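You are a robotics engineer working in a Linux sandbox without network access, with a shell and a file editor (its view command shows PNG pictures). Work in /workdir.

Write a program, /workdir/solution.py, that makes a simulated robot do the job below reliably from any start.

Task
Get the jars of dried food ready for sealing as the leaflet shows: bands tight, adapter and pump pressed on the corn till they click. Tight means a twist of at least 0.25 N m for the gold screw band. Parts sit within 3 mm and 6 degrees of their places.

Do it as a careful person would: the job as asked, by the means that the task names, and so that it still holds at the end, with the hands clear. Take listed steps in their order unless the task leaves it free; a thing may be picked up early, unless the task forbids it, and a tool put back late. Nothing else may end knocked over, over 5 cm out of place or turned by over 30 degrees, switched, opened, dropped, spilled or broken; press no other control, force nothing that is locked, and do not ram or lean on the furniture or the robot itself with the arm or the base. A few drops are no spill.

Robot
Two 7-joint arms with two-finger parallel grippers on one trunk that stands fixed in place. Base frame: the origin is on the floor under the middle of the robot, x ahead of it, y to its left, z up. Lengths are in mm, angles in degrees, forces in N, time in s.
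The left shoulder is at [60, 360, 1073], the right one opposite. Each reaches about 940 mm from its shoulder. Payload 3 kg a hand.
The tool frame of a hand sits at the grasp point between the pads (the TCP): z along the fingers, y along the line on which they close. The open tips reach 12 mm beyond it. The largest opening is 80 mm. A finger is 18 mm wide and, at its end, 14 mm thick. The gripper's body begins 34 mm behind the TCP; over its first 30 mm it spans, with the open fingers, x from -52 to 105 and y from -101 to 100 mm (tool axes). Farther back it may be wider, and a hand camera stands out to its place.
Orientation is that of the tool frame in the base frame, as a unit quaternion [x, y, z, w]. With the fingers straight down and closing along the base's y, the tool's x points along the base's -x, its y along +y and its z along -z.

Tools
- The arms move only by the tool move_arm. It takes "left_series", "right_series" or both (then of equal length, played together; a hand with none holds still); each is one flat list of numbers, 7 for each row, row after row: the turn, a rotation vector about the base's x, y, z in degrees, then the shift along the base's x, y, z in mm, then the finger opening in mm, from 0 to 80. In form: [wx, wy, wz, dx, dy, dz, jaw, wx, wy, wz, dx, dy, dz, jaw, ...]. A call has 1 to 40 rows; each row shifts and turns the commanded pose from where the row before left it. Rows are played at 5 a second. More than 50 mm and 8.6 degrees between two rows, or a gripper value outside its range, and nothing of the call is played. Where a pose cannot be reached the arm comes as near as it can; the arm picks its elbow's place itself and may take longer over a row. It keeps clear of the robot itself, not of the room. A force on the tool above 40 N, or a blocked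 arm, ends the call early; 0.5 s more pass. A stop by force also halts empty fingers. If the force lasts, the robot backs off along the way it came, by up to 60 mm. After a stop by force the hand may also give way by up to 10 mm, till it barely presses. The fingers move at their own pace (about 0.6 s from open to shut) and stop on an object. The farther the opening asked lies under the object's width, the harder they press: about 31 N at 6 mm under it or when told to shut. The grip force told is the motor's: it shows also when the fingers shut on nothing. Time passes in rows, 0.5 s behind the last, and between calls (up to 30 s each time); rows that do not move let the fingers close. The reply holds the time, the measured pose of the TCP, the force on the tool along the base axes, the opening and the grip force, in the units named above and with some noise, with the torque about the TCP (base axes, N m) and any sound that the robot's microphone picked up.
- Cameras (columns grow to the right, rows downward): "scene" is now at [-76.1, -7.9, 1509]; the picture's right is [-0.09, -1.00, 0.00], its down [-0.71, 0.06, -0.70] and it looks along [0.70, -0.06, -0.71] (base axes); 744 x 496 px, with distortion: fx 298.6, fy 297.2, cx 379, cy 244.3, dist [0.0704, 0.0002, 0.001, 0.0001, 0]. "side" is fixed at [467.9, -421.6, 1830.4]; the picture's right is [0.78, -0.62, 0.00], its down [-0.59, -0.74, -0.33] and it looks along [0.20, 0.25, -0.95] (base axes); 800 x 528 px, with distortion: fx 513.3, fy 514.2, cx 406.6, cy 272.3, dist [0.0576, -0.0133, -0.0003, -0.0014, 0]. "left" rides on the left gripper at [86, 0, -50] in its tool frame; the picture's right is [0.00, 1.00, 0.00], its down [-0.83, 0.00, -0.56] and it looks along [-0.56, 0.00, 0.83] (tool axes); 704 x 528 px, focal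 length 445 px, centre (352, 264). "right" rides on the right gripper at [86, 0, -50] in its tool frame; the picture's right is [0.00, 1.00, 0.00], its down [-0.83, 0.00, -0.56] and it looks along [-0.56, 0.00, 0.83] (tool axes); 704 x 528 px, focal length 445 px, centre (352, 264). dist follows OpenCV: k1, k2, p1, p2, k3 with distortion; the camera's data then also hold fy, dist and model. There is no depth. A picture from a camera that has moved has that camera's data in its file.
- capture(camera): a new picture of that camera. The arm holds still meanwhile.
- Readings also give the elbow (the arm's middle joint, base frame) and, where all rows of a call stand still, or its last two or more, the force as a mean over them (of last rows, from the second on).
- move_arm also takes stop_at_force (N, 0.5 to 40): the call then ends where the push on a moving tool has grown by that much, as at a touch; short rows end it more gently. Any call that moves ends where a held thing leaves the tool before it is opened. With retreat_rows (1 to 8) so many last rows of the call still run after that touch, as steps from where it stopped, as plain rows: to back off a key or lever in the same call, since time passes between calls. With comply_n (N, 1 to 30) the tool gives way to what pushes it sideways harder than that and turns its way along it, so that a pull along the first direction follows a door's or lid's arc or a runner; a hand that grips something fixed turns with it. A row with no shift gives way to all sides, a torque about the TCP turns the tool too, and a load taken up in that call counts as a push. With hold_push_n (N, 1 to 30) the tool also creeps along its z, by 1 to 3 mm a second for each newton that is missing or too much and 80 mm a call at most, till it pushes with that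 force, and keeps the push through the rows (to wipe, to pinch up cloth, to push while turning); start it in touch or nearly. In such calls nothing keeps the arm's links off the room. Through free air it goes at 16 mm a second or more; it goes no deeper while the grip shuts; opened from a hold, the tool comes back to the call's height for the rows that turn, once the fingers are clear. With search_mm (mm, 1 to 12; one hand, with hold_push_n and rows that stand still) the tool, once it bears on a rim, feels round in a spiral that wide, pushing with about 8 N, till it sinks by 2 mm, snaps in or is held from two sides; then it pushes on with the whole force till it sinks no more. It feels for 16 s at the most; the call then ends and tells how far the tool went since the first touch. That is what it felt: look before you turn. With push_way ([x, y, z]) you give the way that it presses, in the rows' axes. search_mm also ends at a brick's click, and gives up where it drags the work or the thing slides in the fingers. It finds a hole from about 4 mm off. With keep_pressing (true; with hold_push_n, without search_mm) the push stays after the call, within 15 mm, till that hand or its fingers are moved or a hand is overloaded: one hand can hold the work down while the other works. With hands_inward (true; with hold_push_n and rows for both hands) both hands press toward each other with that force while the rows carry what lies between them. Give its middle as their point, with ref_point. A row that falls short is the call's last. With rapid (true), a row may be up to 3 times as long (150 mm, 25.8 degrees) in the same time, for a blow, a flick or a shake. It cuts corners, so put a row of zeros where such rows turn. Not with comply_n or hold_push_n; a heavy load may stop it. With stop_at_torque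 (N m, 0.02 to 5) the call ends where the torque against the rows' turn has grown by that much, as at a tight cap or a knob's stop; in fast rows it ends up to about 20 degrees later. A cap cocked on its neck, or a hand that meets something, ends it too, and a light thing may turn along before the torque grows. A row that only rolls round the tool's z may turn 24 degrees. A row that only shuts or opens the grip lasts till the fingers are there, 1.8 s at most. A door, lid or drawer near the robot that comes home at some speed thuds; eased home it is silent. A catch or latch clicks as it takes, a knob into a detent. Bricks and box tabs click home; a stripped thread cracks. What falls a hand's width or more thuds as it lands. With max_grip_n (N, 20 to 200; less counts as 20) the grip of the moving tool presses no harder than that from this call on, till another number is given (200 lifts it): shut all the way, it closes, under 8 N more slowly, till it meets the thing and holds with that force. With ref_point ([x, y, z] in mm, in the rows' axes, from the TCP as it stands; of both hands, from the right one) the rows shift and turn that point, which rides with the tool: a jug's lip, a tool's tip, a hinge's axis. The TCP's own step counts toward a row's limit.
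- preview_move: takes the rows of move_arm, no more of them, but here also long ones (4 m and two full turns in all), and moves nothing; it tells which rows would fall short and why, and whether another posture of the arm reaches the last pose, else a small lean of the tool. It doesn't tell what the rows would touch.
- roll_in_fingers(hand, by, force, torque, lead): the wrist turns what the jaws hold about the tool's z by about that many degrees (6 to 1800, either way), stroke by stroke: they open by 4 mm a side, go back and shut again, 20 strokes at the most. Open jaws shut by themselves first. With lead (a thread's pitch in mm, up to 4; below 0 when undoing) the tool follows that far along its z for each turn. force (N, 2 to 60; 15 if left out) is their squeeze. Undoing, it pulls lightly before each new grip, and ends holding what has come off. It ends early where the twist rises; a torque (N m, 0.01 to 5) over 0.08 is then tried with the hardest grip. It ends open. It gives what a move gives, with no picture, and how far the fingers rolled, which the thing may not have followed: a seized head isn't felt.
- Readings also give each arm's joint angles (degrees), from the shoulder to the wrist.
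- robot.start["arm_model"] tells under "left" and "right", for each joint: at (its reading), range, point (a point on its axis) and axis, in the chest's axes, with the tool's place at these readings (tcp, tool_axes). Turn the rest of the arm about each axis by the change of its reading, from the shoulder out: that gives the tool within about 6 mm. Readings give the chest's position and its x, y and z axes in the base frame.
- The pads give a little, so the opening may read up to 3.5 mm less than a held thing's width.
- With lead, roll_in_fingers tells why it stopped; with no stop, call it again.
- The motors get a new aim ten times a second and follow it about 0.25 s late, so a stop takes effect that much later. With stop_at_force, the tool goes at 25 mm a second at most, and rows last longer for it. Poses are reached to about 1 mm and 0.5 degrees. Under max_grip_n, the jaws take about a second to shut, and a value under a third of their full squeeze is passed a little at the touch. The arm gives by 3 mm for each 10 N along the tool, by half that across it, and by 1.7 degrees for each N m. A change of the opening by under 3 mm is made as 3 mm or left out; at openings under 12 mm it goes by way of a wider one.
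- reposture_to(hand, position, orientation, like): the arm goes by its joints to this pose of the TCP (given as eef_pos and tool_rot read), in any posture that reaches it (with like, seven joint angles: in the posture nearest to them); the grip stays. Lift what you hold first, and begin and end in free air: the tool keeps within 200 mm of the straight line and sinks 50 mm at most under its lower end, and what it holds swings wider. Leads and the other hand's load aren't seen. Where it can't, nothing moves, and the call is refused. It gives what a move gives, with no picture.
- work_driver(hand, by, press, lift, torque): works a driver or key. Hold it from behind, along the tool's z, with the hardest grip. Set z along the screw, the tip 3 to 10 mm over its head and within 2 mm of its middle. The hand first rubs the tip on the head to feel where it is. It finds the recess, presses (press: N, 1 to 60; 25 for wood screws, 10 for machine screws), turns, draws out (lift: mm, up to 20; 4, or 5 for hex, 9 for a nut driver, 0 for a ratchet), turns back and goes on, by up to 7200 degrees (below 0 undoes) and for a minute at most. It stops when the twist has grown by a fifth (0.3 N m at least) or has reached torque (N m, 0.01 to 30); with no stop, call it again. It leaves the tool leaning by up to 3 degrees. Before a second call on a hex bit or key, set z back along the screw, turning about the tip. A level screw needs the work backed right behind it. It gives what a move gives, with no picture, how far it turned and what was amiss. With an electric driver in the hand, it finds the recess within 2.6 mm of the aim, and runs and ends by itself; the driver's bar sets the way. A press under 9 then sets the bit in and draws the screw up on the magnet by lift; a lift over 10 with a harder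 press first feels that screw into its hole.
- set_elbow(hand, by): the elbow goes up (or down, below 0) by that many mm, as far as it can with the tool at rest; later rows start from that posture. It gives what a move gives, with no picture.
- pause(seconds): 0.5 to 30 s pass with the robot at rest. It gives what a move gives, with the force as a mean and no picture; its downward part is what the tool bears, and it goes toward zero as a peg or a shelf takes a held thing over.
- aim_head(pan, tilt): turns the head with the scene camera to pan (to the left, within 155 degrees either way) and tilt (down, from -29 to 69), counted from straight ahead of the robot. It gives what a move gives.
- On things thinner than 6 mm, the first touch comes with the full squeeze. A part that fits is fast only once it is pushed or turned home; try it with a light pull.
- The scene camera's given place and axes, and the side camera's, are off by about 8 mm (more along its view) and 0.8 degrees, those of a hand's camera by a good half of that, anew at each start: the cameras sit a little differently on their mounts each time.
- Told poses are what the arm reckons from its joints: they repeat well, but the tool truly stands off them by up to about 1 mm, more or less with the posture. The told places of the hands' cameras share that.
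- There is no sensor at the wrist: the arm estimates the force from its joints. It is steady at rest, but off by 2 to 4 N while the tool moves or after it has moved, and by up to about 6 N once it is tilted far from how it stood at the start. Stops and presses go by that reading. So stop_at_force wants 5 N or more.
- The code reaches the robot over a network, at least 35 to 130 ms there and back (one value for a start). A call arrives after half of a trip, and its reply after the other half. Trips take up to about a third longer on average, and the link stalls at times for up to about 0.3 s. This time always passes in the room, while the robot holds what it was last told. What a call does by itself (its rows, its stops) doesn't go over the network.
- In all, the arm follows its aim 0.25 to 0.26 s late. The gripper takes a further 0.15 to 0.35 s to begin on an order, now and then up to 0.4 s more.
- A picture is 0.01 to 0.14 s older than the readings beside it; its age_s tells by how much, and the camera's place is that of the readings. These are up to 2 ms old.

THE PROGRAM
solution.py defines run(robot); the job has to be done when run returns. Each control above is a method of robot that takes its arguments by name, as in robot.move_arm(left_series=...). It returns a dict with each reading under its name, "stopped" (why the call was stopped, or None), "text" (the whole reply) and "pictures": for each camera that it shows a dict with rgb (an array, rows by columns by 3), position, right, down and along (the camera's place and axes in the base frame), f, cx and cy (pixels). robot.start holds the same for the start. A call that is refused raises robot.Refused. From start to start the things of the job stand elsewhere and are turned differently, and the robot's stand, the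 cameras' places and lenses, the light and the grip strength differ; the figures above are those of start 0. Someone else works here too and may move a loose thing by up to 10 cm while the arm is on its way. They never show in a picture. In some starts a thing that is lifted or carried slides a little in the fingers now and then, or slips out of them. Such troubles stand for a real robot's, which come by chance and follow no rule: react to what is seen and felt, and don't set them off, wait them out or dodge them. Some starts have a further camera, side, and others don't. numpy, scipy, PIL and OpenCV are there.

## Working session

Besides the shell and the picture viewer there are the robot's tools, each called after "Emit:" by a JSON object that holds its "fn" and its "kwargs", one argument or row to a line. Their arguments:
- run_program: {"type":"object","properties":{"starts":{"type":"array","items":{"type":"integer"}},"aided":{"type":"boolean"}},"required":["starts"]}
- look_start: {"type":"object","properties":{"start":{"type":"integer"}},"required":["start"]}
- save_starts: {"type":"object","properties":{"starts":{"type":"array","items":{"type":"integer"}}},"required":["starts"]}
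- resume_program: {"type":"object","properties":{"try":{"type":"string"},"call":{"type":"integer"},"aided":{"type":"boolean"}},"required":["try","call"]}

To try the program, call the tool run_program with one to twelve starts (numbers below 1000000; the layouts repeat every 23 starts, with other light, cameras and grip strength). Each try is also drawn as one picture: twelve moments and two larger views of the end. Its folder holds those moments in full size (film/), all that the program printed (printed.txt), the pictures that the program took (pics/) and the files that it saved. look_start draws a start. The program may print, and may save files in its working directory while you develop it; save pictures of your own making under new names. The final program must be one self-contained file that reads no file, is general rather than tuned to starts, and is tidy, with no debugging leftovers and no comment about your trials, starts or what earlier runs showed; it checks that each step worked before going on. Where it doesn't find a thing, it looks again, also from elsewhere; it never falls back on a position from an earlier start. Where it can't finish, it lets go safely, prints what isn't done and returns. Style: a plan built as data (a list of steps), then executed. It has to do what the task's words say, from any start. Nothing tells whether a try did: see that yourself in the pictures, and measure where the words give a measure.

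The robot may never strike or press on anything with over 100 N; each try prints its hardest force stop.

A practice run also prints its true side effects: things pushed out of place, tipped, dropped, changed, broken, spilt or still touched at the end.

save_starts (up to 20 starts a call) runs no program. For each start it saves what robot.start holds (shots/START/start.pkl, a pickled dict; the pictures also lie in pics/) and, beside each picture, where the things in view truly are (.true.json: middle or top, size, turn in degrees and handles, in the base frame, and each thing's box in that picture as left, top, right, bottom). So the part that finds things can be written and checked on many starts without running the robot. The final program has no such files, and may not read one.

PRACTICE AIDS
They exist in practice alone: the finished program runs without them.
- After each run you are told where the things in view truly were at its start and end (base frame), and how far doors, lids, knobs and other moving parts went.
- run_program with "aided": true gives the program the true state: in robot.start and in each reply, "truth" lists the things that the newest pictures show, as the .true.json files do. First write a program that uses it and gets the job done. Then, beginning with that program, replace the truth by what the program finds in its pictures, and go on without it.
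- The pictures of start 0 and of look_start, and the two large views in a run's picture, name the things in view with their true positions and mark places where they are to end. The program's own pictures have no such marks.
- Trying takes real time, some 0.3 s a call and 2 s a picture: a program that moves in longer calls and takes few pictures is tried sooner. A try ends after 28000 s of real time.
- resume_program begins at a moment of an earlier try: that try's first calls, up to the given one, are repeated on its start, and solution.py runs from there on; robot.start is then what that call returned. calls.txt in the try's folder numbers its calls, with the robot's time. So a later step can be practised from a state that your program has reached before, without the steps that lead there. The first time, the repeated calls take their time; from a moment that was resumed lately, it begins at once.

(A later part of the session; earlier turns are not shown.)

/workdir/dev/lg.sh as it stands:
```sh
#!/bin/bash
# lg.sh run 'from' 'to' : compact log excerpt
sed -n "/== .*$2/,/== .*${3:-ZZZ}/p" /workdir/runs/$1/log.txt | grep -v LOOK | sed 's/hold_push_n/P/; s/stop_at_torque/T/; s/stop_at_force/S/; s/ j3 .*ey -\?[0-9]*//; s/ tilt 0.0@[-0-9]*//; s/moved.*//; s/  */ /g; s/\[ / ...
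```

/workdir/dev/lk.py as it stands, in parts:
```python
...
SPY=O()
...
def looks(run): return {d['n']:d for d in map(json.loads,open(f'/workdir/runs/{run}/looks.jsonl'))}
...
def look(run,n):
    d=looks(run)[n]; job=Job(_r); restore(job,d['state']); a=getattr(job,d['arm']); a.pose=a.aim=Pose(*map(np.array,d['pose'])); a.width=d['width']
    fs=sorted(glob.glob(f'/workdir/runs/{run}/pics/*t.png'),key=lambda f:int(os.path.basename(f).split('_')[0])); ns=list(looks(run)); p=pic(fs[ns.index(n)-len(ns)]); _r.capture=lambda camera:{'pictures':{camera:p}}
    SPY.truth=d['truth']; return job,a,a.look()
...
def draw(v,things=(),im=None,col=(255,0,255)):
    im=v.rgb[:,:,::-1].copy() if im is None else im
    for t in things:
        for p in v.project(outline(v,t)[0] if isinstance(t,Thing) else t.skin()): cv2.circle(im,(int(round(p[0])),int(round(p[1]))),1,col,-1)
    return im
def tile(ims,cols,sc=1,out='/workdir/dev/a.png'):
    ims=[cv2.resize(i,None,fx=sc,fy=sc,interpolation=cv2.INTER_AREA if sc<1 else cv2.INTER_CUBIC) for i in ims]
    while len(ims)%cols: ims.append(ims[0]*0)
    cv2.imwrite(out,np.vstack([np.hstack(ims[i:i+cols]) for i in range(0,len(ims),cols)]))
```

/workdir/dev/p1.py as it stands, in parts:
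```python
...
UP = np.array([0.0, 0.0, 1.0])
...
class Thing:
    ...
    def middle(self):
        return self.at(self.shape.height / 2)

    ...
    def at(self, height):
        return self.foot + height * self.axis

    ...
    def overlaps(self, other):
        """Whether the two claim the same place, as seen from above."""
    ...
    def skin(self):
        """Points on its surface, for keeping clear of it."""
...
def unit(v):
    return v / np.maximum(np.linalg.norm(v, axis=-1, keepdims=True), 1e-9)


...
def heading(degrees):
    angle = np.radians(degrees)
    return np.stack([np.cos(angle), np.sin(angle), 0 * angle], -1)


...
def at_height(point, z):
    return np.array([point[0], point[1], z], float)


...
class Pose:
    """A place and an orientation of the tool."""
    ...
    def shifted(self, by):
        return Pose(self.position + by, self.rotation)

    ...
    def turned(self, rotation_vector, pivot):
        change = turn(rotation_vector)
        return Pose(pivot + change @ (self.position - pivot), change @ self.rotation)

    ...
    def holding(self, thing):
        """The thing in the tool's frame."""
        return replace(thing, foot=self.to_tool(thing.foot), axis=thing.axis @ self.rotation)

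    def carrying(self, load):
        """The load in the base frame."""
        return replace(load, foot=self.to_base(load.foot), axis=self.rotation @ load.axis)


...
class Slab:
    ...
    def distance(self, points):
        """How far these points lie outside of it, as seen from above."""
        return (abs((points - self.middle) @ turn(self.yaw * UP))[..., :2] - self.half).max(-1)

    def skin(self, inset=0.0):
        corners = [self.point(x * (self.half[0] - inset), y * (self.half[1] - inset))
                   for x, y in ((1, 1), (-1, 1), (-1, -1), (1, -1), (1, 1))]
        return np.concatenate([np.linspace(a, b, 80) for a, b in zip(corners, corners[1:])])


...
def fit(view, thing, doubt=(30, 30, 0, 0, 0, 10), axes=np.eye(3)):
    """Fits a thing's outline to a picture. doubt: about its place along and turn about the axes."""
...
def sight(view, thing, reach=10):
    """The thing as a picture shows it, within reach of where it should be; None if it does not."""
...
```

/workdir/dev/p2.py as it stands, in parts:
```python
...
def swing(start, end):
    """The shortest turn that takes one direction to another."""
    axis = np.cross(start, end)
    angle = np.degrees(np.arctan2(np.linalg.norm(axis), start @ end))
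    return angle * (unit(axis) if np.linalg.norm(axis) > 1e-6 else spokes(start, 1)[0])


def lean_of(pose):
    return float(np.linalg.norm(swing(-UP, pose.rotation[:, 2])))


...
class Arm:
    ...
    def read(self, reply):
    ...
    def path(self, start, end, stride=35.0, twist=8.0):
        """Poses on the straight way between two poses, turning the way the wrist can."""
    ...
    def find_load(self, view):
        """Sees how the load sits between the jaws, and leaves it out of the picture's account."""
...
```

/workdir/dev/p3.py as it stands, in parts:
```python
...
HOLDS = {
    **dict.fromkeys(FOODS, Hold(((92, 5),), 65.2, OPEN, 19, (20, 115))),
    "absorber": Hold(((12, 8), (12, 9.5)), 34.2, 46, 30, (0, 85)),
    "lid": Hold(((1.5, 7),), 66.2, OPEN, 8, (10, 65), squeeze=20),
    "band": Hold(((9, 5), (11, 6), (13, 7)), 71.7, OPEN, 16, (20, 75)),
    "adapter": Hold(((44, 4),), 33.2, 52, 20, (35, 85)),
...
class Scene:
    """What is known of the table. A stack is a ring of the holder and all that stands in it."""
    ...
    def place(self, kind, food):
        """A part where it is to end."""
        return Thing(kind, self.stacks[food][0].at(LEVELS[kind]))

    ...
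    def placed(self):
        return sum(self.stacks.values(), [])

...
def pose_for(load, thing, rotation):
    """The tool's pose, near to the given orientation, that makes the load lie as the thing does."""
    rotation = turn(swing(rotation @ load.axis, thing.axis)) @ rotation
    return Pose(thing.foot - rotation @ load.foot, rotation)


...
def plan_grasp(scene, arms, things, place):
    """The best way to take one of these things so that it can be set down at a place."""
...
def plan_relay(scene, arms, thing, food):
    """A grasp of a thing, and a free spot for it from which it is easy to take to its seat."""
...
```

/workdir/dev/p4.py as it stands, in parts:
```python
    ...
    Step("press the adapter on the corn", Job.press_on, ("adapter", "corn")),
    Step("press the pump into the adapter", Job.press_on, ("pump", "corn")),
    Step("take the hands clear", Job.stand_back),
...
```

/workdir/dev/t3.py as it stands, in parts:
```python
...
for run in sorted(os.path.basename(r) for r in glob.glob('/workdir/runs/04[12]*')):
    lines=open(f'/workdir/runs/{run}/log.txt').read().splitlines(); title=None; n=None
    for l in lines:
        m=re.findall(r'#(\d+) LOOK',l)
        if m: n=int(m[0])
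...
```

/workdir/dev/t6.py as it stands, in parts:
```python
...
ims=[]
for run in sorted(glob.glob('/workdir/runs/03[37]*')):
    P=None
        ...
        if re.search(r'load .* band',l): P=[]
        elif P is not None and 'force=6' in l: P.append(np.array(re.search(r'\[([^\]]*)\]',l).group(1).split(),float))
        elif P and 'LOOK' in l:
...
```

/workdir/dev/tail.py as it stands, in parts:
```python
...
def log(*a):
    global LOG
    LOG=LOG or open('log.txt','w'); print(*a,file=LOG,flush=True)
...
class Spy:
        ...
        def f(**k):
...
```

```bash
cd /workdir/dev; ./lg.sh 043_start8 'lid on the peas' 'lid on the corn' | cut -c1-130;  ./lg.sh 043_start8 'band on the peas' | grep -v 'move[0-9]* \[.* 10[2-9][0-9]' | head -90 | cut -c1-130
```

```text
== lay a lid on the peas (call 188)
 grasp 15 ('right', ([626.7, -326.2, 757.9]), 'lean 0 roll -8')
 #189 374s r move11 [626.7 -326.8 830.4] F [0 0 1] Tz 0.04 w 79.6 
 sight lid [626.2 -324.4 757.9] e0.78 c1.00 err [0.2 1.6 -0.1] 
 #191 378s r move15 S=8 [626.2 -324.6 765.5] F [2 1 1] Tz -0.02 w 79.6 
 #192 379s r move2 max_grip_n=20 [626.2 -324.6 765.7] F [2 1 1] Tz -0.02 w 66.1 
 #193 380s r move2 max_grip_n=20 [626.2 -324.7 765.7] F [2 1 1] Tz -0.03 w 66.1 
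 #194 384s r move16 [635.7 41.1 929.1] F [1 0 0] Tz 0.02 w 66.1 
 load [-0.1 0.3 7.5] pitch -0.8 lid [635.6 41.4 921.6] tilt 1.0@36 e0.53 c1.00 err [0.6 1.4 0.6]
 sight peas [627.6 34.1 808. ] e0.93 c0.16 err [0.6 1.1 0. ] 
 sight peas [627.6 34.1 808. ] e0.93 c0.16 err [0.6 1.1 0. ] 
 #196 386s r move4 [628.2 33.7 878.7] F [0 0 0] Tz 0.00 w 66.1 
 #197 387s r move4 S=6 [628.8 34.5 865.2] F [1 -1 1] Tz 0.06 w 66.1 row 4 (right): TOUCH as was asked; the command
 #198 389s r move2 [628. 34.2 864.9] F [2 -1 1] Tz -0.06 w 80.0 
 #199 390s r move4 [627.3 33.7 930. ] F [1 -2 1] Tz -0.13 w 80.0 
 sight lid [627.4 34.4 857.2] e0.80 c0.99 err [0.4 1.4 0.2] 
 sight lid [627.5 34.5 857.2] e0.75 c0.99 err [0.5 1.5 0.2] 
== lay a lid on the corn (call 201)
== screw a band on the peas (call 240)
 grasp 11 ('right', ([714.2, -386.8, 752.9]), 'lean 0 roll -13')
 #241 457s r move12 [714.5 -387.1 822.7] F [2 0 -3] Tz 0.01 w 80.0 
 sight band [716.2 -385.9 751.3] tilt 0.7@136 e0.88 c1.00 err [1.2 1.1 -1.7] 
 #243 461s r move15 S=8 [716.7 -384.9 756.9] F [0 -1 0] Tz -0.01 w 80.0 
 #244 463s r move2 max_grip_n=200 [716.6 -384.9 756.9] F [0 -1 0] Tz -0.01 w 72.0 
 #245 464s r move2 max_grip_n=200 [716.6 -384.9 756.9] F [0 -1 0] Tz -0.02 w 72.0 
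 #246 468s r move18 [641.8 46.8 931.7] F [0 -1 -1] Tz -0.04 w 72.0 
 load [0.7 0.1 4.5] pitch -1.5 band [641.2 46.5 926.7] tilt 1.5@41 e0.70 c0.43 err [0.2 1.5 -0.3]
 sight lid [627.2 34.3 857.2] e0.72 c0.99 err [0.2 1.3 0.2] 
 sight lid [627.2 34.3 857.2] e0.72 c0.99 err [0.2 1.3 0.2] 
 #248 470s r move4 [627.3 34.1 878.6] F [0 0 -2] Tz -0.09 w 72.0 
 #249 471s r move3 S=6 [628. 34.7 871.4] F [0 1 0] Tz -0.05 w 72.0 row 3 (right): TOUCH as was asked; the command
 #250 472s r move2 [626.9 34.3 873.3] F [0 0 0] Tz -0.02 w 72.0 
 #251 473s r move2 S=6 [627.9 34.6 871.6] F [2 0 0] Tz -0.02 w 72.0 row 2 (right): TOUCH as was asked; the command
 #252 474s r move2 [626.9 33.6 873.6] F [2 0 0] Tz -0.19 w 72.0 
 #253 475s r move2 S=6 [627.5 34. 871. ] F [1 0 0] Tz 0.02 w 72.0 row 2 (right): TOUCH as was asked; the command
 #254 476s r move2 [627.9 34.6 872.7] F [-1 -2 0] Tz -0.04 w 72.0 
 #255 477s r move2 S=6 [628.6 35. 868.6] F [0 -2 3] Tz 0.03 w 72.0 
 #256 478s r move2 [625.9 33.9 868.7] F [2 -2 -1] Tz 0.05 w 72.0 
 #257 479s r move1 S=6 [627. 34.4 868.4] F [1 -2 4] Tz 0.06 w 72.0 
 #258 480s r move2 [627.1 34.5 866.2] F [0 -2 0] Tz -0.07 w 80.0 
 #259 482s r move4 [625.9 33. 930.8] F [0 -1 0] Tz -0.15 w 80.0 
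 band None
 !! TROUBLE the band is not to be seen on the jar
 holder [684. -28. 759.] 358 0.4
 sight NONE band [628.7 31.3 851.5] None
 sight lid [621.8 -81.4 857.2] e0.97 c0.89 err [-0.2 0.6 0.2] 
 sight lid [743.3 29.4 857.2] e0.98 c0.99 err [1.3 0.4 0.2] 
 sight lid [737.3 -86.1 857.2] e1.01 c0.73 err [0.3 -0.1 0.2] 
 holder_under [682.6 -26.1 759. ] -2.6 3
 tray [646. 285.9 751. ] 0 0.9
 survey left False stan1.2 pump1.1[926.2 239.9 760.2]@85
 tray [626. -324.1 751. ] 0 0.79
 survey right False adap1.1 band0.9 band0.9
 #281 540s r move13 [627.3 33.9 935.2] F [0 -1 0] Tz -0.13 w 80.0 
 band None
 !! TROUBLE the band is not to be seen on the jar
 holder [684. -28. 759.] 358 0.41
 sight NONE band [628.7 31.3 851.5] None
 sight lid [622.3 -81.3 857.2] e1.00 c0.88 err [0.3 0.7 0.2] 
 sight lid [743.6 29.6 857.2] e1.01 c1.00 err [1.6 0.6 0.2] 
 sight lid [737.6 -85.8 857.2] e1.02 c0.74 err [0.6 0.2 0.2] 
 holder_under [682.9 -25.9 759. ] -2.6 3
 tray [646. 286.1 751. ] 0 0.9
 survey left False stan1.1 pump1.1[926.9 239.9 760.2]@85
 #295 574s l repo0 [530.2 414.4 1040.1] F [1 1 1] Tz 0.14 w 39.1 
 tray [626. -323.9 751. ] 0 0.79
 survey right False adap1.1 band0.9 band0.9
 #304 599s r move15 [627.7 33.7 934.4] F [2 -2 0] Tz 0.01 w 80.0 
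 band None
 !! TROUBLE the band is not to be seen on the jar
 holder [684. -28. 759.] 358 0.39
 sight NONE band [628.7 31.3 851.5] None
 sight lid [621.9 -81.7 857.2] e0.96 c0.89 err [-0.1 0.3 0.2] 
 sight lid [743.3 29.4 857.2] e1.01 c1.00 err [1.3 0.4 0.2] 
 sight lid [737.3 -86.2 857.2] e1.05 c0.74 err [0.3 -0.2 0.2] 
 holder_under [682.6 -26.2 759. ] -2.6 3
 tray [646. 285.8 751. ] 0 0.9
 survey left False stan1.2 pump1.1[927. 239.4 760.2]@85
 tray [626. -324.2 751. ] 0 0.79
 survey right False adap1.1 band0.9 band0.9
 #326 656s r move15 [628.2 33.3 935. ] F [1 -1 0] Tz 0.07 w 80.0 
 band None
 !! TROUBLE the band is not to be seen on the jar
 holder [684. -28. 759.] 358 0.4
 sight NONE band [628.7 31.3 851.5] None
 sight lid [622.1 -81.7 857.2] e1.01 c0.89 err [0.1 0.3 0.2] 
 sight lid [743.6 29.2 857.2] e1.00 c1.00 err [1.6 0.2 0.2] 
 sight lid [737.6 -86.3 857.2] e1.04 c0.73 err [0.6 -0.3 0.2] 
 holder_under [682.9 -26.3 759. ] -2.6 3
 tray [646. 285.7 751. ] 0 0.9
 survey left False stan1.2 pump1.1[926.9 239.7 760.2]@86
 #347 708s r repo0 [530. -466.2 1040.1] F [3 0 0] Tz 0.00 w 80.0 
 tray [626. -324.3 751. ] 0 0.79
 survey right False adap1.1 band0.9 band0.9
 #350 720s r move14 [627.2 34.3 934.8] F [2 0 0] Tz 0.01 w 80.0 
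 band band [628.8 37.8 860.7] tilt 20.9@50 e0.81 c0.11 err [-2.2 0.8 -1.3]
 grasp 32 ('right', ([628.8, 37.8, 860.7]), 'lean 21 roll 60')
 #352 724s r move8 [651.1 64.4 960.7] F [3 0 -1] Tz -0.09 w 80.0 
 sight band [628.8 37.2 860.7] tilt 20.9@51 e0.86 c0.11 err [-2.2 0.2 -1.3] 
 #354 730s r move23 S=8 [629.8 39.3 865.8] F [1 0 -2] Tz 0.07 w 80.0 
 #355 732s r move2 max_grip_n=200 [629.7 39.3 865.9] F [1 0 -2] Tz 0.04 w 71.7 
 #356 733s r move2 max_grip_n=200 [629.7 39.3 865.9] F [1 0 -2] Tz 0.07 w 71.7 
 #357 737s r move19 [644.5 47.2 931.2] F [0 0 -2] Tz -0.11 w 71.7 
 load [0.1 0. 4.6] pitch -2.4 band [644.4 47.1 926.1] tilt 2.5@37 e0.69 c0.10 err [0.4 1.1 -0.9]
 sight NONE lid [628.3 33.5 857.2] None
 #359 739s r move5 [636.3 -37.2 931.6] F [-1 -1 -2] Tz -0.10 w 71.7 
 load [0.3 0.2 4.3] pitch -2.3 band [636. -37.3 926.8] tilt 2.2@42 e0.58 c0.11 err [1. 0.7 -1.2]
 sight NONE lid [628.3 33.5 857.2] None
```

```bash
cd /workdir/dev; ./lg.sh 043_start8 'hands clear' | cut -c1-130; cat > t.py <<'E'
from lk import *
ims=[]
for run,ns in (('043_start8',(260,305,327,351,358,360)),):
  L=list(looks(run))
  for n in ns:
    n=min(L,key=lambda k:abs(k-n))
    job,a,v=look(run,n)
    t=[(q['name'][-4:],q['centre'],q.get('tilt')) for q in SPY.truth if ('gold' in q['name']) and np.hypot(*(np.array(q['centre'])-a.pose.position)[:2])<30]
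    print(run,n,a.pose.position,t)
    ims.append(v.rgb[40:,100:600,::-1].copy())
tile(ims,3,1)
E
python t.py
```

```text
== take the hands clear (call 408)
 #409 869s r move15 [715.9 -354.9 776.9] F [3 -1 -3] Tz 0.08 w 71.7 
 #410 870s r move5 S=6 [716.2 -354.8 756.8] F [4 0 1] Tz 0.09 w 71.7 
 #411 872s r move2 [716.3 -355.1 756.6] F [4 -1 2] Tz 0.03 w 79.6 
 #412 873s r move4 [714.6 -354.7 819.8] F [1 1 0] Tz -0.10 w 80.0 
 #413 876s r move11 [529.8 -466.8 1040.5] F [3 -1 0] Tz -0.01 w 80.0 
043_start8 260 [625.9  33.  930.8] [(' lid', [628.0, 34.0, 857.0], 0), ('band', [631.0, 37.0, 862.0], 21)]
043_start8 305 [627.7  33.7 934.4] [(' lid', [628.0, 34.0, 857.0], 0), ('band', [631.0, 37.0, 862.0], 21)]
043_start8 327 [628.2  33.3 935. ] [(' lid', [628.0, 34.0, 857.0], 0), ('band', [631.0, 37.0, 862.0], 21)]
043_start8 351 [627.2  34.3 934.8] [(' lid', [628.0, 34.0, 857.0], 0), ('band', [631.0, 37.0, 862.0], 21)]
043_start8 358 [644.5  47.2 931.2] [(' lid', [642.0, 48.0, 921.0], 21), ('band', [644.0, 46.0, 927.0], 1)]
043_start8 360 [636.3 -37.2 931.6] [(' lid', [634.0, -37.0, 921.0], 21), ('band', [635.0, -38.0, 928.0], 1)]
```

View /workdir/dev/a.png

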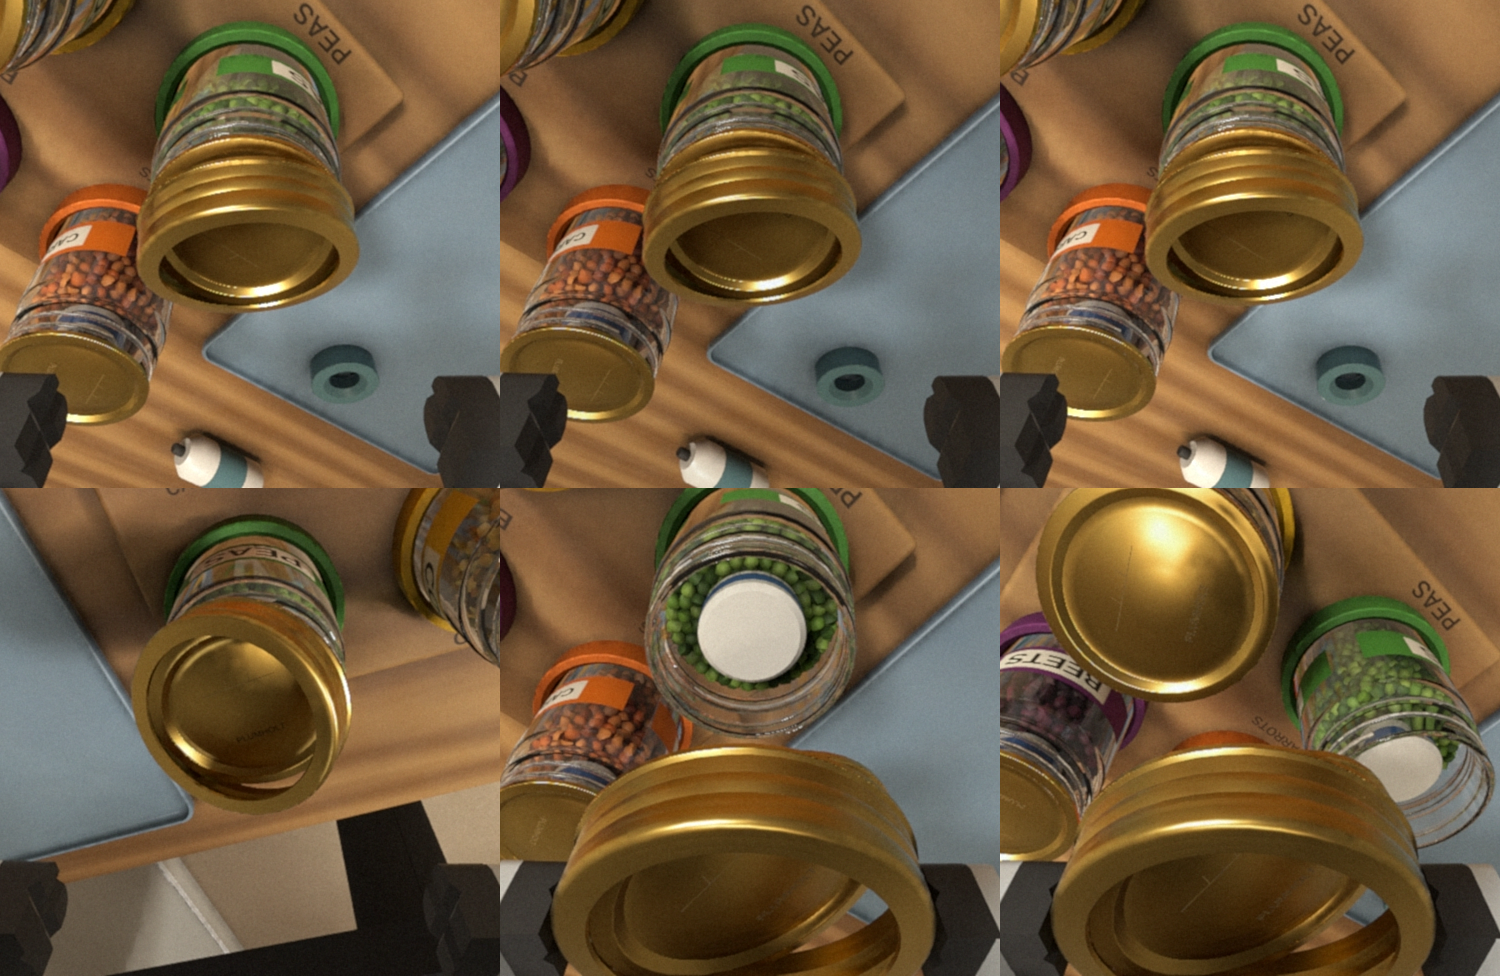

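```bash
cd /workdir/dev; cat x7.py; ./lg.sh 043_start18 'pump' | grep 'S=\|survey left\|tray \[7\|grasp [0-9].*9[0-9][0-9]\|TROUBLE\|P=' | cut -c1-110 | head -60;  ./lg.sh 043_start21 'pump' | grep -A40 -m1 'load' | cut -c1-110 | head -24
```

```text
ATTEMPTS=2
def note(food):
    T=SPY.r.capture(camera='right').get('truth') or []
    j=[t for t in T if t['name'].endswith('dried '+food)][0]
    o={t['name'].split()[-1][:3]:t for t in T if t is not j and apart(t['centre'],j['centre'])<20}
    return complex(*np.subtract(o['abs']['centre'],j['centre'])[:2])*np.exp(-1j*np.radians(j['yaw'])),o.get('ban')
def experiment(job):
    food='beets'; arm,pose=job.bring('band',food); last=note(food)[0]; R={0:[],8:[]}
    for k in range(30):
        d=(0,8)[k%2]; aim=pose.shifted(0.5*heading(100*k)).turned(0.8*heading(77*k),pose.position)
        try: n=SPY.n; arm.probe(aim.shifted(d*UP),9.6 if d==0 else 3,0.8); n=(SPY.n-n+1)//2
        except Trouble: R[d].append('fail'); arm.move(pose.shifted(21*UP)); last=note(food)[0]; continue
        a=note(food)[0]; arm.set_jaws(OPEN); b,band=note(food)
        arm.move(pose.shifted(4.5*UP)); arm.set_jaws(0); c=note(food)[0]
        back=arm.aim.turned(24*UP,job.scene.seat(food).foot); arm.move(back.shifted(UP)); arm.feel(12,back.shifted(17*UP)); e=note(food)[0]
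        R[d].append('n%d:%.0f%.0f%.0f%.0f'%(n,abs(a-last),abs(b-a),abs(c-b),abs(e-c))+('z%d'%band['centre'][2] if band and band['centre'][2]!=856 else '')); last=e
        arm.move(pose.shifted(21*UP))
    for d in R: print(d,*R[d])
PLAN[5:]=[s for s in PLAN[5:17] if 'beets' in s.title]+[Step('screw a band on the beets',experiment)]
 #345 685s l move3 S=5 [946.2 270.5 790.2] F [-2 1 1] Tz -0.11 w 0.0 
 #346 689s l move13 S=20 [911.3 264.6 789.1] F [-1 0 1] Tz -0.12 w 0.0 
 tray [740. 232.6 751. ] 12 0.83
 survey left False stan1.2 pump1.1[923.6 276.3 760.2]@-80
 #360 735s l move3 S=5 [938.4 270.4 789.8] F [-1 0 2] Tz 0.05 w 0.0 
 #361 738s l move12 S=20 [906. 264.5 791.1] F [-2 0 7] Tz -0.14 w 0.0 
 tray [736. 232.6 751. ] 12 0.82
 survey left False stan1.2 pump1.1[914.7 275.6 760.2]@-79
 #375 782s l move3 S=5 [931.6 270.3 788.4] F [-1 1 1] Tz -0.02 w 0.0 
 #376 785s l move13 S=20 [896. 263. 788.7] F [0 0 4] Tz -0.10 w 0.0 
 tray [730. 230.6 751. ] 12 0.81
 survey left False stan1.2 pump1.1[914.6 276.2 760.2]@-78
 #390 828s l move3 S=5 [932.7 272.4 789.3] F [-2 1 1] Tz -0.02 w 0.0 
 #391 832s l move13 S=20 [897.7 265.1 787.8] F [-1 0 2] Tz 0.01 w 0.0 
 tray [730. 230.6 751. ] 12 0.8
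 survey left False stan1.2 pump1.1[912.7 276.5 760.2]@-79
 #405 877s l move3 S=5 [930.3 271.8 789.9] F [-2 1 2] Tz -0.12 w 0.0 
 #406 880s l move13 S=20 [895.2 265.3 787.9] F [-1 0 1] Tz 0.03 w 0.0 
 tray [726. 230.6 751. ] 12 0.79
 survey left False stan1.2 pump1.1[909.8 276.3 760.2]@-79
 #420 925s l move3 S=5 [927.7 272.3 789.5] F [-1 0 2] Tz -0.02 w 0.0 
 #421 928s l move13 S=20 [893.8 265.2 793.1] F [0 2 8] Tz -0.09 w 0.0 
 tray [722. 228.6 751. ] 12 0.77
 survey left False stan1.2 pump1.1[900. 274.3 760.2]@-78
 #437 976s l move3 S=5 [918.8 270.7 790. ] F [0 2 1] Tz -0.18 w 0.0 
 #438 980s l move13 S=20 [885.3 263.1 793.9] F [1 1 9] Tz -0.11 w 0.0 
 tray [710. 226.6 751. ] 12 0.71
 survey left False stan1.2 pump1.1[888.7 271.4 760.2]@-78
 !! TROUBLE the pump is out of reach
 tray [710. 226.4 751. ] 12 0.71
 survey left False stan1.2 pump1.1[888.5 271.5 760.2]@-78
 tray [744. -375.6 751. ] 0 0.88
 #474 1085s l move3 S=5 [907.6 267.9 790.3] F [0 2 2] Tz -0.17 w 0.0 
 #475 1088s l move13 S=20 [872.4 260.4 787.5] F [-3 2 0] Tz -0.16 w 0.0 
 tray [708. 226.4 751. ] 12 0.7
 survey left False stan1.2 pump1.1[886.8 271.9 760.2]@-78
 #489 1133s l move3 S=5 [906.6 266.9 789.7] F [-2 1 2] Tz 0.02 w 0.0 
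 #490 1136s l move13 S=20 [871.7 260.2 787.4] F [-1 2 2] Tz 0.05 w 0.0 
 tray [706. 224.4 751. ] 12 0.71
 survey left False stan1.2 pump1.1[889.7 273.2 760.2]@-78
 #504 1181s l move3 S=5 [909.1 268.7 789.9] F [-1 2 3] Tz -0.03 w 0.0 
 #505 1184s l move13 S=20 [874. 261. 787.1] F [-1 1 2] Tz -0.06 w 0.0 
 tray [704. 224.4 751. ] 12 0.71
 survey left False stan1.2 pump1.1[888.1 273. 760.2]@-78
 #519 1228s l move3 S=5 [907.8 268.9 789.8] F [-1 1 2] Tz 0.11 w 0.0 
 #520 1231s l move13 S=20 [873.9 261.2 793.9] F [1 1 11] Tz -0.13 w 0.0 
 survey left False stan1.2 pump1.1[877.2 272. 760.2]@-78
 #534 1275s l move4 S=5 [896.9 268.5 787.4] F [-1 1 3] Tz -0.01 w 0.0 
 #535 1278s l move13 S=20 [864.1 261.3 793.5] F [-1 2 12] Tz -0.05 w 0.0 
 survey left False stan1.2 pump1.1[873. 270.4 760.2]@-78
 #548 1322s l move3 S=5 [893. 266.9 789.7] F [-1 1 3] Tz -0.09 w 0.0 
 #549 1325s l move13 S=20 [859.7 260. 793.5] F [-1 2 13] Tz -0.07 w 0.0 
 survey left False stan1.2 pump1.0[849.6 264.7 760.2]@-78
 #563 1369s l move15 S=8 [843.8 285.1 768.5] F [-1 -1 1] Tz 0.07 w 49.7 
 #567 1378s l move4 S=6 [605.5 143.4 773.3] F [-2 -1 5] Tz 0.05 w 38.9 
 !! TROUBLE the pump is out of reach
 survey left False pump1.1[622.7 152.8 764.6]@30 stan1.2
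 tray [744. -375.4 751. ] 0 0.88
 #595 1456s l move19 S=8 [651.8 169.4 767.3] F [0 0 1] Tz 0.15 w 49.8 
 #601 1467s l move3 S=6 [640.1 -141.7 965.2] F [1 1 0] Tz 0.11 w 38.9 
 load [5. 0.1 -1.5] pitch -45.1 pump [610.7 -171.4 951.3] tilt 0.1@-22 e0.58 c0.48 
 sight adapter [614.4 -180.2 864.7] e0.85 c0.34 
 sight adapter [614.4 -180.2 864.7] e0.85 c0.34 
 #441 943s l move2 [614.7 -184.8 979.3] F [0 0 0] Tz 0.22 w 39.0 
 #442 944s l move3 S=6 [614.9 -185.2 975.5] F [0 -2 2] Tz 0.09 w 39.0 row 3 (left): TOUCH as was asked; the co
 #443 945s l move2 [613.6 -183.5 977.3] F [2 -2 0] Tz -0.16 w 39.0 
 #444 946s l move3 S=6 [614.1 -183.9 975.3] F [1 -2 2] Tz 0.15 w 39.0 row 3 (left): TOUCH as was asked; the co
 #445 947s l move2 [613.7 -186.5 977.3] F [0 0 0] Tz 0.07 w 39.0 
 #446 948s l move3 S=6 [613.9 -185.8 975.2] F [-1 0 1] Tz 0.13 w 39.0 row 3 (left): TOUCH as was asked; the co
 #447 949s l move2 [615.1 -184. 977.3] F [0 -2 0] Tz 0.07 w 39.0 
 #448 950s l move3 S=6 [615.6 -183.7 975.2] F [0 -1 2] Tz 0.12 w 39.0 row 3 (left): TOUCH as was asked; the co
 #449 951s l move2 [612.2 -185. 977.4] F [0 -1 0] Tz 0.12 w 39.0 
 #450 952s l move3 S=6 [612.3 -185. 975.2] F [-1 -1 2] Tz 0.24 w 39.0 row 3 (left): TOUCH as was asked; the co
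 #451 953s l move2 [616.4 -185.8 976.8] F [-1 -1 0] Tz 0.13 w 39.0 
 #452 954s l move3 S=6 [616.5 -185.9 975.2] F [-1 0 1] Tz 0.22 w 39.0 row 3 (left): TOUCH as was asked; the co
 #453 956s l move2 [613.3 -182.1 977.5] F [-1 -1 0] Tz 0.12 w 39.0 
 #454 957s l move3 S=6 [613.2 -182.4 975.3] F [-1 -1 1] Tz 0.12 w 39.0 row 3 (left): TOUCH as was asked; the c
 #455 958s l move2 [613.2 -187.5 976.6] F [0 -1 0] Tz 0.15 w 39.0 
 #456 959s l move3 S=6 [613.2 -187.4 975.2] F [-1 -1 2] Tz 0.20 w 39.0 row 3 (left): TOUCH as was asked; the c
 #457 960s l move2 [617.2 -183.9 977.6] F [-2 -1 0] Tz 0.15 w 39.0 
 #458 961s l move3 S=6 [617.3 -183. 975.4] F [-1 0 1] Tz 0.07 w 39.0 row 3 (left): TOUCH as was asked; the com
 #459 962s l move2 [611.4 -183.9 977.3] F [0 -1 0] Tz 0.16 w 39.0 
 #460 963s l move3 S=6 [611.5 -183.9 975.1] F [-1 -1 2] Tz 0.21 w 39.0 row 3 (left): TOUCH as was asked; the c
 #461 964s l move2 [615.5 -187.6 976.9] F [-1 -1 1] Tz 0.13 w 39.0 
```

```bash
cd /workdir/dev; grep 'tray \[6' ../runs/043_start18/log.txt | tail -2; cat > t.py <<'E'
from lk import *
import re
V=lambda s: np.array(s.split(),float)
for run in sorted(os.path.basename(r) for r in glob.glob('/workdir/runs/04[123]*')+glob.glob('/workdir/runs/03[37]*')):
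    txt=open(f'/workdir/runs/{run}/log.txt').read()
    if 'the pump into' not in txt: continue
    lines=txt[txt.index('the pump into'):].splitlines()
    i=[k for k,l in enumerate(lines) if l.startswith('   load')]
    s=[k for k,l in enumerate(lines) if 'snap' in l]
    if not i or not s: continue
    n=int(re.findall(r'#(\d+) LOOK',lines[i[0]-1])[0]); job,a,v=look(run,n)
    nom=a.load; a.find_load(v); f=a.load
    end=V(re.findall(r'\[([^\]]*)\]',lines[s[0]+1])[0])
    seat=sight(v,job.scene.seat('corn')) or job.scene.seat('corn')
    R=pose_for(f,job.scene.place('pump','corn'),a.pose.rotation).rotation; P=Pose(end,R)
    x=unit(at_height(R[:,0],0)); B=np.array([x,np.cross(UP,x),UP])
    goal=at_height(seat.foot,job.scene.place('pump','corn').foot[2])
    print(run,a.name[0],'pitch %.0f'%np.degrees(np.arctan2(nom.axis[0],-nom.axis[2])),'e%.2f'%f.edges,'nominal',B@(P.carrying(nom).foot-goal),'fit',B@(P.carrying(f).foot-goal),'dpitch %.1f'%swing(nom.axis,f.axis)[1],'probes',sum('force=6' in l for l in lines[i[0]:s[0]]))
E
python t.py
```

```text
   tray [670.  216.4 751. ] 13 0.56
   tray [670.  216.6 751. ] 13 0.63
033_start10 l pitch -35 e0.83 nominal [ 1.  -0.2  0.3] fit [ 1.2 -0.3  1. ] dpitch -1.5 probes 1
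033_start3 l pitch -45 e1.02 nominal [ 2.  -0.5  3.1] fit [ 1.5 -0.6  0.6] dpitch -0.7 probes 1
033_start6 l pitch -55 e0.95 nominal [ 1.6 -0.2  0.4] fit [0.2 0.1 0.1] dpitch -2.0 probes 1
037_start2 l pitch -45 e0.76 nominal [-3.   0.4  2.5] fit [-0.4  0.3  0.4] dpitch -0.9 probes 1
037_start20 l pitch -45 e1.05 nominal [ 0.7 -0.9  1.9] fit [ 0.8 -0.7  0.3] dpitch -0.9 probes 1
037_start4 l pitch -55 e1.02 nominal [ 1.   1.4 -0.6] fit [ 1.   1.6 -0.2] dpitch -1.6 probes 1
037_start8 l pitch -45 e1.10 nominal [ 0.  -0.5  3.3] fit [ 0.8 -0.6  0.8] dpitch -1.1 probes 1
037_start9 l pitch -55 e0.88 nominal [1.3 0.5 1.6] fit [-0.3  0.5  0.1] dpitch -0.8 probes 1
041_start11 l pitch -25 e1.06 nominal [1.1 0.1 1.6] fit [ 0.3 -0.   0.3] dpitch 0.8 probes 1
041_start13 l pitch -25 e1.01 nominal [0.1 0.6 2. ] fit [1.1 0.8 0.8] dpitch 0.8 probes 1
041_start14 l pitch -25 e1.23 nominal [-3.7 -0.6  2.9] fit [-0.  -0.5  0.4] dpitch 1.2 probes 1
041_start15 l pitch -45 e0.93 nominal [0.4 0.6 2.7] fit [0.9 0.5 1.1] dpitch -0.9 probes 1
041_start16 l pitch -45 e1.07 nominal [0.6 0.4 3.8] fit [1.4 0.4 0.9] dpitch -0.8 probes 1
042_start12 l pitch -55 e0.84 nominal [0.5 1.  2.5] fit [-0.8  0.8  1.5] dpitch -3.0 probes 1
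042_start18 l pitch -35 e0.65 nominal [ 1.2 -1.   2.8] fit [ 0.9 -0.8  1.1] dpitch -1.5 probes 1
042_start19 l pitch -55 e1.07 nominal [1.4 0.6 0.1] fit [ 1.1  0.2 -1.3] dpitch -0.8 probes 1
043_start17 l pitch -55 e0.00 nominal [ 0.2 -0.4  2.3] fit [ 0.2 -0.4  2.3] dpitch -0.0 probes 1
043_start18 l pitch -45 e1.01 nominal [ 4.4 -0.6  1.1] fit [ 0.3 -0.4  1. ] dpitch -2.4 probes 1
043_start20 l pitch -45 e0.97 nominal [-0.  -0.6  1.8] fit [ 0.9 -0.6  0.6] dpitch -0.7 probes 1
043_start21 l pitch -45 e0.58 nominal [-1.6  0.3  2. ] fit [5.3 0.2 1.7] dpitch 0.1 probes 25
043_start4 l pitch -55 e0.79 nominal [-1.7 -1.6  0.6] fit [ 3.9 -1.5 -0.5] dpitch -0.6 probes 12
```

```bash
cd /workdir/dev; cat > t3.py <<'E'
from lk import *
import lk
L=looks('043_start18'); n=min(k for k in L if k>346)
job,a,v=look('043_start18',n); sc=job.scene
pump=[t for t in sc.loose if t.kind=='pump'][0]; stand=[t for t in sc.loose if t.kind=='stand'][0]
ti=[i for i,t in enumerate(sc.trays) if t.middle[1]>0][0]; tray=sc.trays[ti]
print(pump.middle,tray.distance(pump.middle))
way=-heading(tray.yaw); H=HOLDS['pump']
spot=plan_relay(sc,job.arms,replace(pump,foot=pump.foot+200*way),'corn')[1]
def table(name):
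    print(name)
    for gap in (19,23,27,35,50):
        row=[]
        for d in (0,8,16,24,32,40,48):
            p=replace(pump,foot=pump.foot+d*way); sh=(d+gap-tray.distance(pump.middle))*way
            sc.trays[ti]=replace(tray,middle=tray.middle+sh); sc.loose=[p,replace(stand,foot=stand.foot+sh)]
            g=plan_grasp(sc,[job.left],[p],spot)
            row.append('%3.0f/%2.0f/%4.1f'%(g.cost,lean_of(g.pose),g.pose.holding(p).at(-g.pose.holding(p).foot[0]/g.pose.holding(p).axis[0])[2]) if g.arm else '     -     ')
        print(' ',gap,*row)
table('now')
def obstacles(self, thing):
    others = [o for o in self.loose + self.lid_stands + self.placed() if not o.overlaps(thing)]
    return np.concatenate([o.skin() for o in others + self.trays + [self.holder]] + [t.skin(3) for t in self.trays]+ [t.skin(7)-4*UP for t in self.trays])
Scene.obstacles=obstacles; table('rim')
HOLDS['pump']=replace(H,grips=H.grips+((70,11.5),)); table('rim+11.5')
HOLDS['pump']=replace(H,grips=H.grips+((70,11.5),),opening=46); table('rim+11.5+46')
E
time python t3.py
```

```text
[929.5 276.2 760.2] 24.383397551792342
now
  19      -           -           -           -           -           -           -     
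  23      -           -           -           -           -           -           -     
  27      -           -           -           -           -           -           -     
  35      -           -           -           -           -           -           -     
  50      -           -      133/23/ 8.0 115/23/ 8.0  84/23/ 8.0  82/23/ 8.0  82/23/ 8.0
rim
  19      -           -           -           -           -           -           -     
  23      -           -           -           -           -           -           -     
  27      -           -           -           -           -           -           -     
  35      -           -           -           -           -           -           -     
  50      -           -      133/23/ 8.0 117/23/ 8.0  85/23/ 8.0  82/23/ 8.0  83/23/ 8.0
rim+11.5
  19      -           -           -      214/23/11.5 210/23/11.5 206/23/11.5 206/23/11.5
  23      -           -           -           -           -           -           -     
  27      -           -           -           -           -           -           -     
  35      -           -           -           -           -           -           -     
  50      -           -      133/23/ 8.0 117/23/ 8.0  85/23/ 8.0  82/23/ 8.0  83/23/ 8.0
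rim+11.5+46
  19      -           -           -           -           -           -           -     
  23      -           -           -           -           -           -           -     
  27      -           -           -           -           -           -           -     
  35      -           -           -           -           -           -           -     
  50      -           -      132/23/ 8.0 115/23/ 8.0  84/23/ 8.0  81/23/ 8.0  82/23/ 8.0
real	1m29.767s
user	1m29.806s
sys	0m0.108s
```

```bash
cd /workdir/dev; cat > t.py <<'E'
from lk import *
import re
ims=[]
for run in ('043_start17','043_start21','043_start4','042_start18'):
    txt=open(f'/workdir/runs/{run}/log.txt').read()
    lines=txt[txt.index('the pump into'):].splitlines()
    i=[k for k,l in enumerate(lines) if l.startswith('   load')]
    n=int(re.findall(r'#(\d+) LOOK',lines[i[0]-1])[0]); job,a,v=look(run,n)
    t=a.pose.carrying(a.load); axes=a.pose.rotation; out=unit(np.cross(t.axis,axes[:,1]))
    R=[]
    for p,s,o in product((-3,0,3),(-3,0,3),(-3,0,3)):
        g=a.pose.turned(p*axes[:,1],a.pose.position).shifted(s*t.axis+o*out).carrying(a.load)
        f=fit(v,g,(3,.2,3,.3,4,0),axes); R.append((f.edges,(p,s,o),f))
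    R.sort(key=lambda r:-r[0]); print(run,[('%.2f'%e,k,'%.1f'%((f.foot-t.foot)@out),'%.1f'%((f.foot-t.foot)@t.axis)) for e,k,f in R[:27:4]])
    im=draw(v,[t],col=(0,0,255)); ims.append(draw(v,[R[0][2]],im,(0,255,0))[:,180:530])
tile(ims,4,1.2)
E
python t.py
```

```text
043_start17 [('0.56', (0, -3, 3), '4.7', '-3.0'), ('0.54', (3, -3, -3), '-0.4', '-2.9'), ('0.49', (-3, -3, 3), '0.2', '-1.8'), ('0.37', (-3, -3, -3), '-4.9', '-3.2'), ('0.31', (3, 0, 3), '7.8', '-0.2'), ('0.28', (-3, 3, 0), '-4.2', '3.2'), ('0.23', (3, 3, 0), '7.6', '3.1')]
043_start21 [('0.66', (0, -3, -3), '-2.7', '-3.6'), ('0.57', (3, 0, -3), '-2.8', '-3.5'), ('0.50', (0, 0, 3), '2.4', '0.4'), ('0.45', (-3, -3, 3), '2.0', '-1.5'), ('0.42', (3, 0, 3), '7.1', '0.1'), ('0.28', (3, 0, 0), '6.6', '2.5'), ('0.23', (-3, 3, 0), '-6.5', '2.9')]
043_start4 [('0.73', (-3, 0, 3), '-0.0', '-0.5'), ('0.54', (-3, 0, 0), '-3.8', '-0.7'), ('0.45', (3, 3, 3), '7.4', '2.3'), ('0.43', (0, -3, 3), '5.1', '-3.3'), ('0.39', (3, -3, -3), '2.5', '-2.5'), ('0.31', (3, 0, -3), '3.1', '-0.4'), ('0.21', (0, 3, 0), '-3.4', '1.9')]
042_start18 [('0.62', (0, -3, -3), '-0.2', '-1.8'), ('0.54', (-3, -3, 0), '-3.8', '-4.2'), ('0.47', (-3, 0, 0), '-7.7', '-1.1'), ('0.46', (-3, 0, -3), '-8.4', '-1.0'), ('0.33', (0, 0, 0), '3.9', '1.1'), ('0.28', (-3, 3, 3), '3.8', '1.9'), ('0.20', (0, 3, 0), '-6.3', '3.3')]
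```

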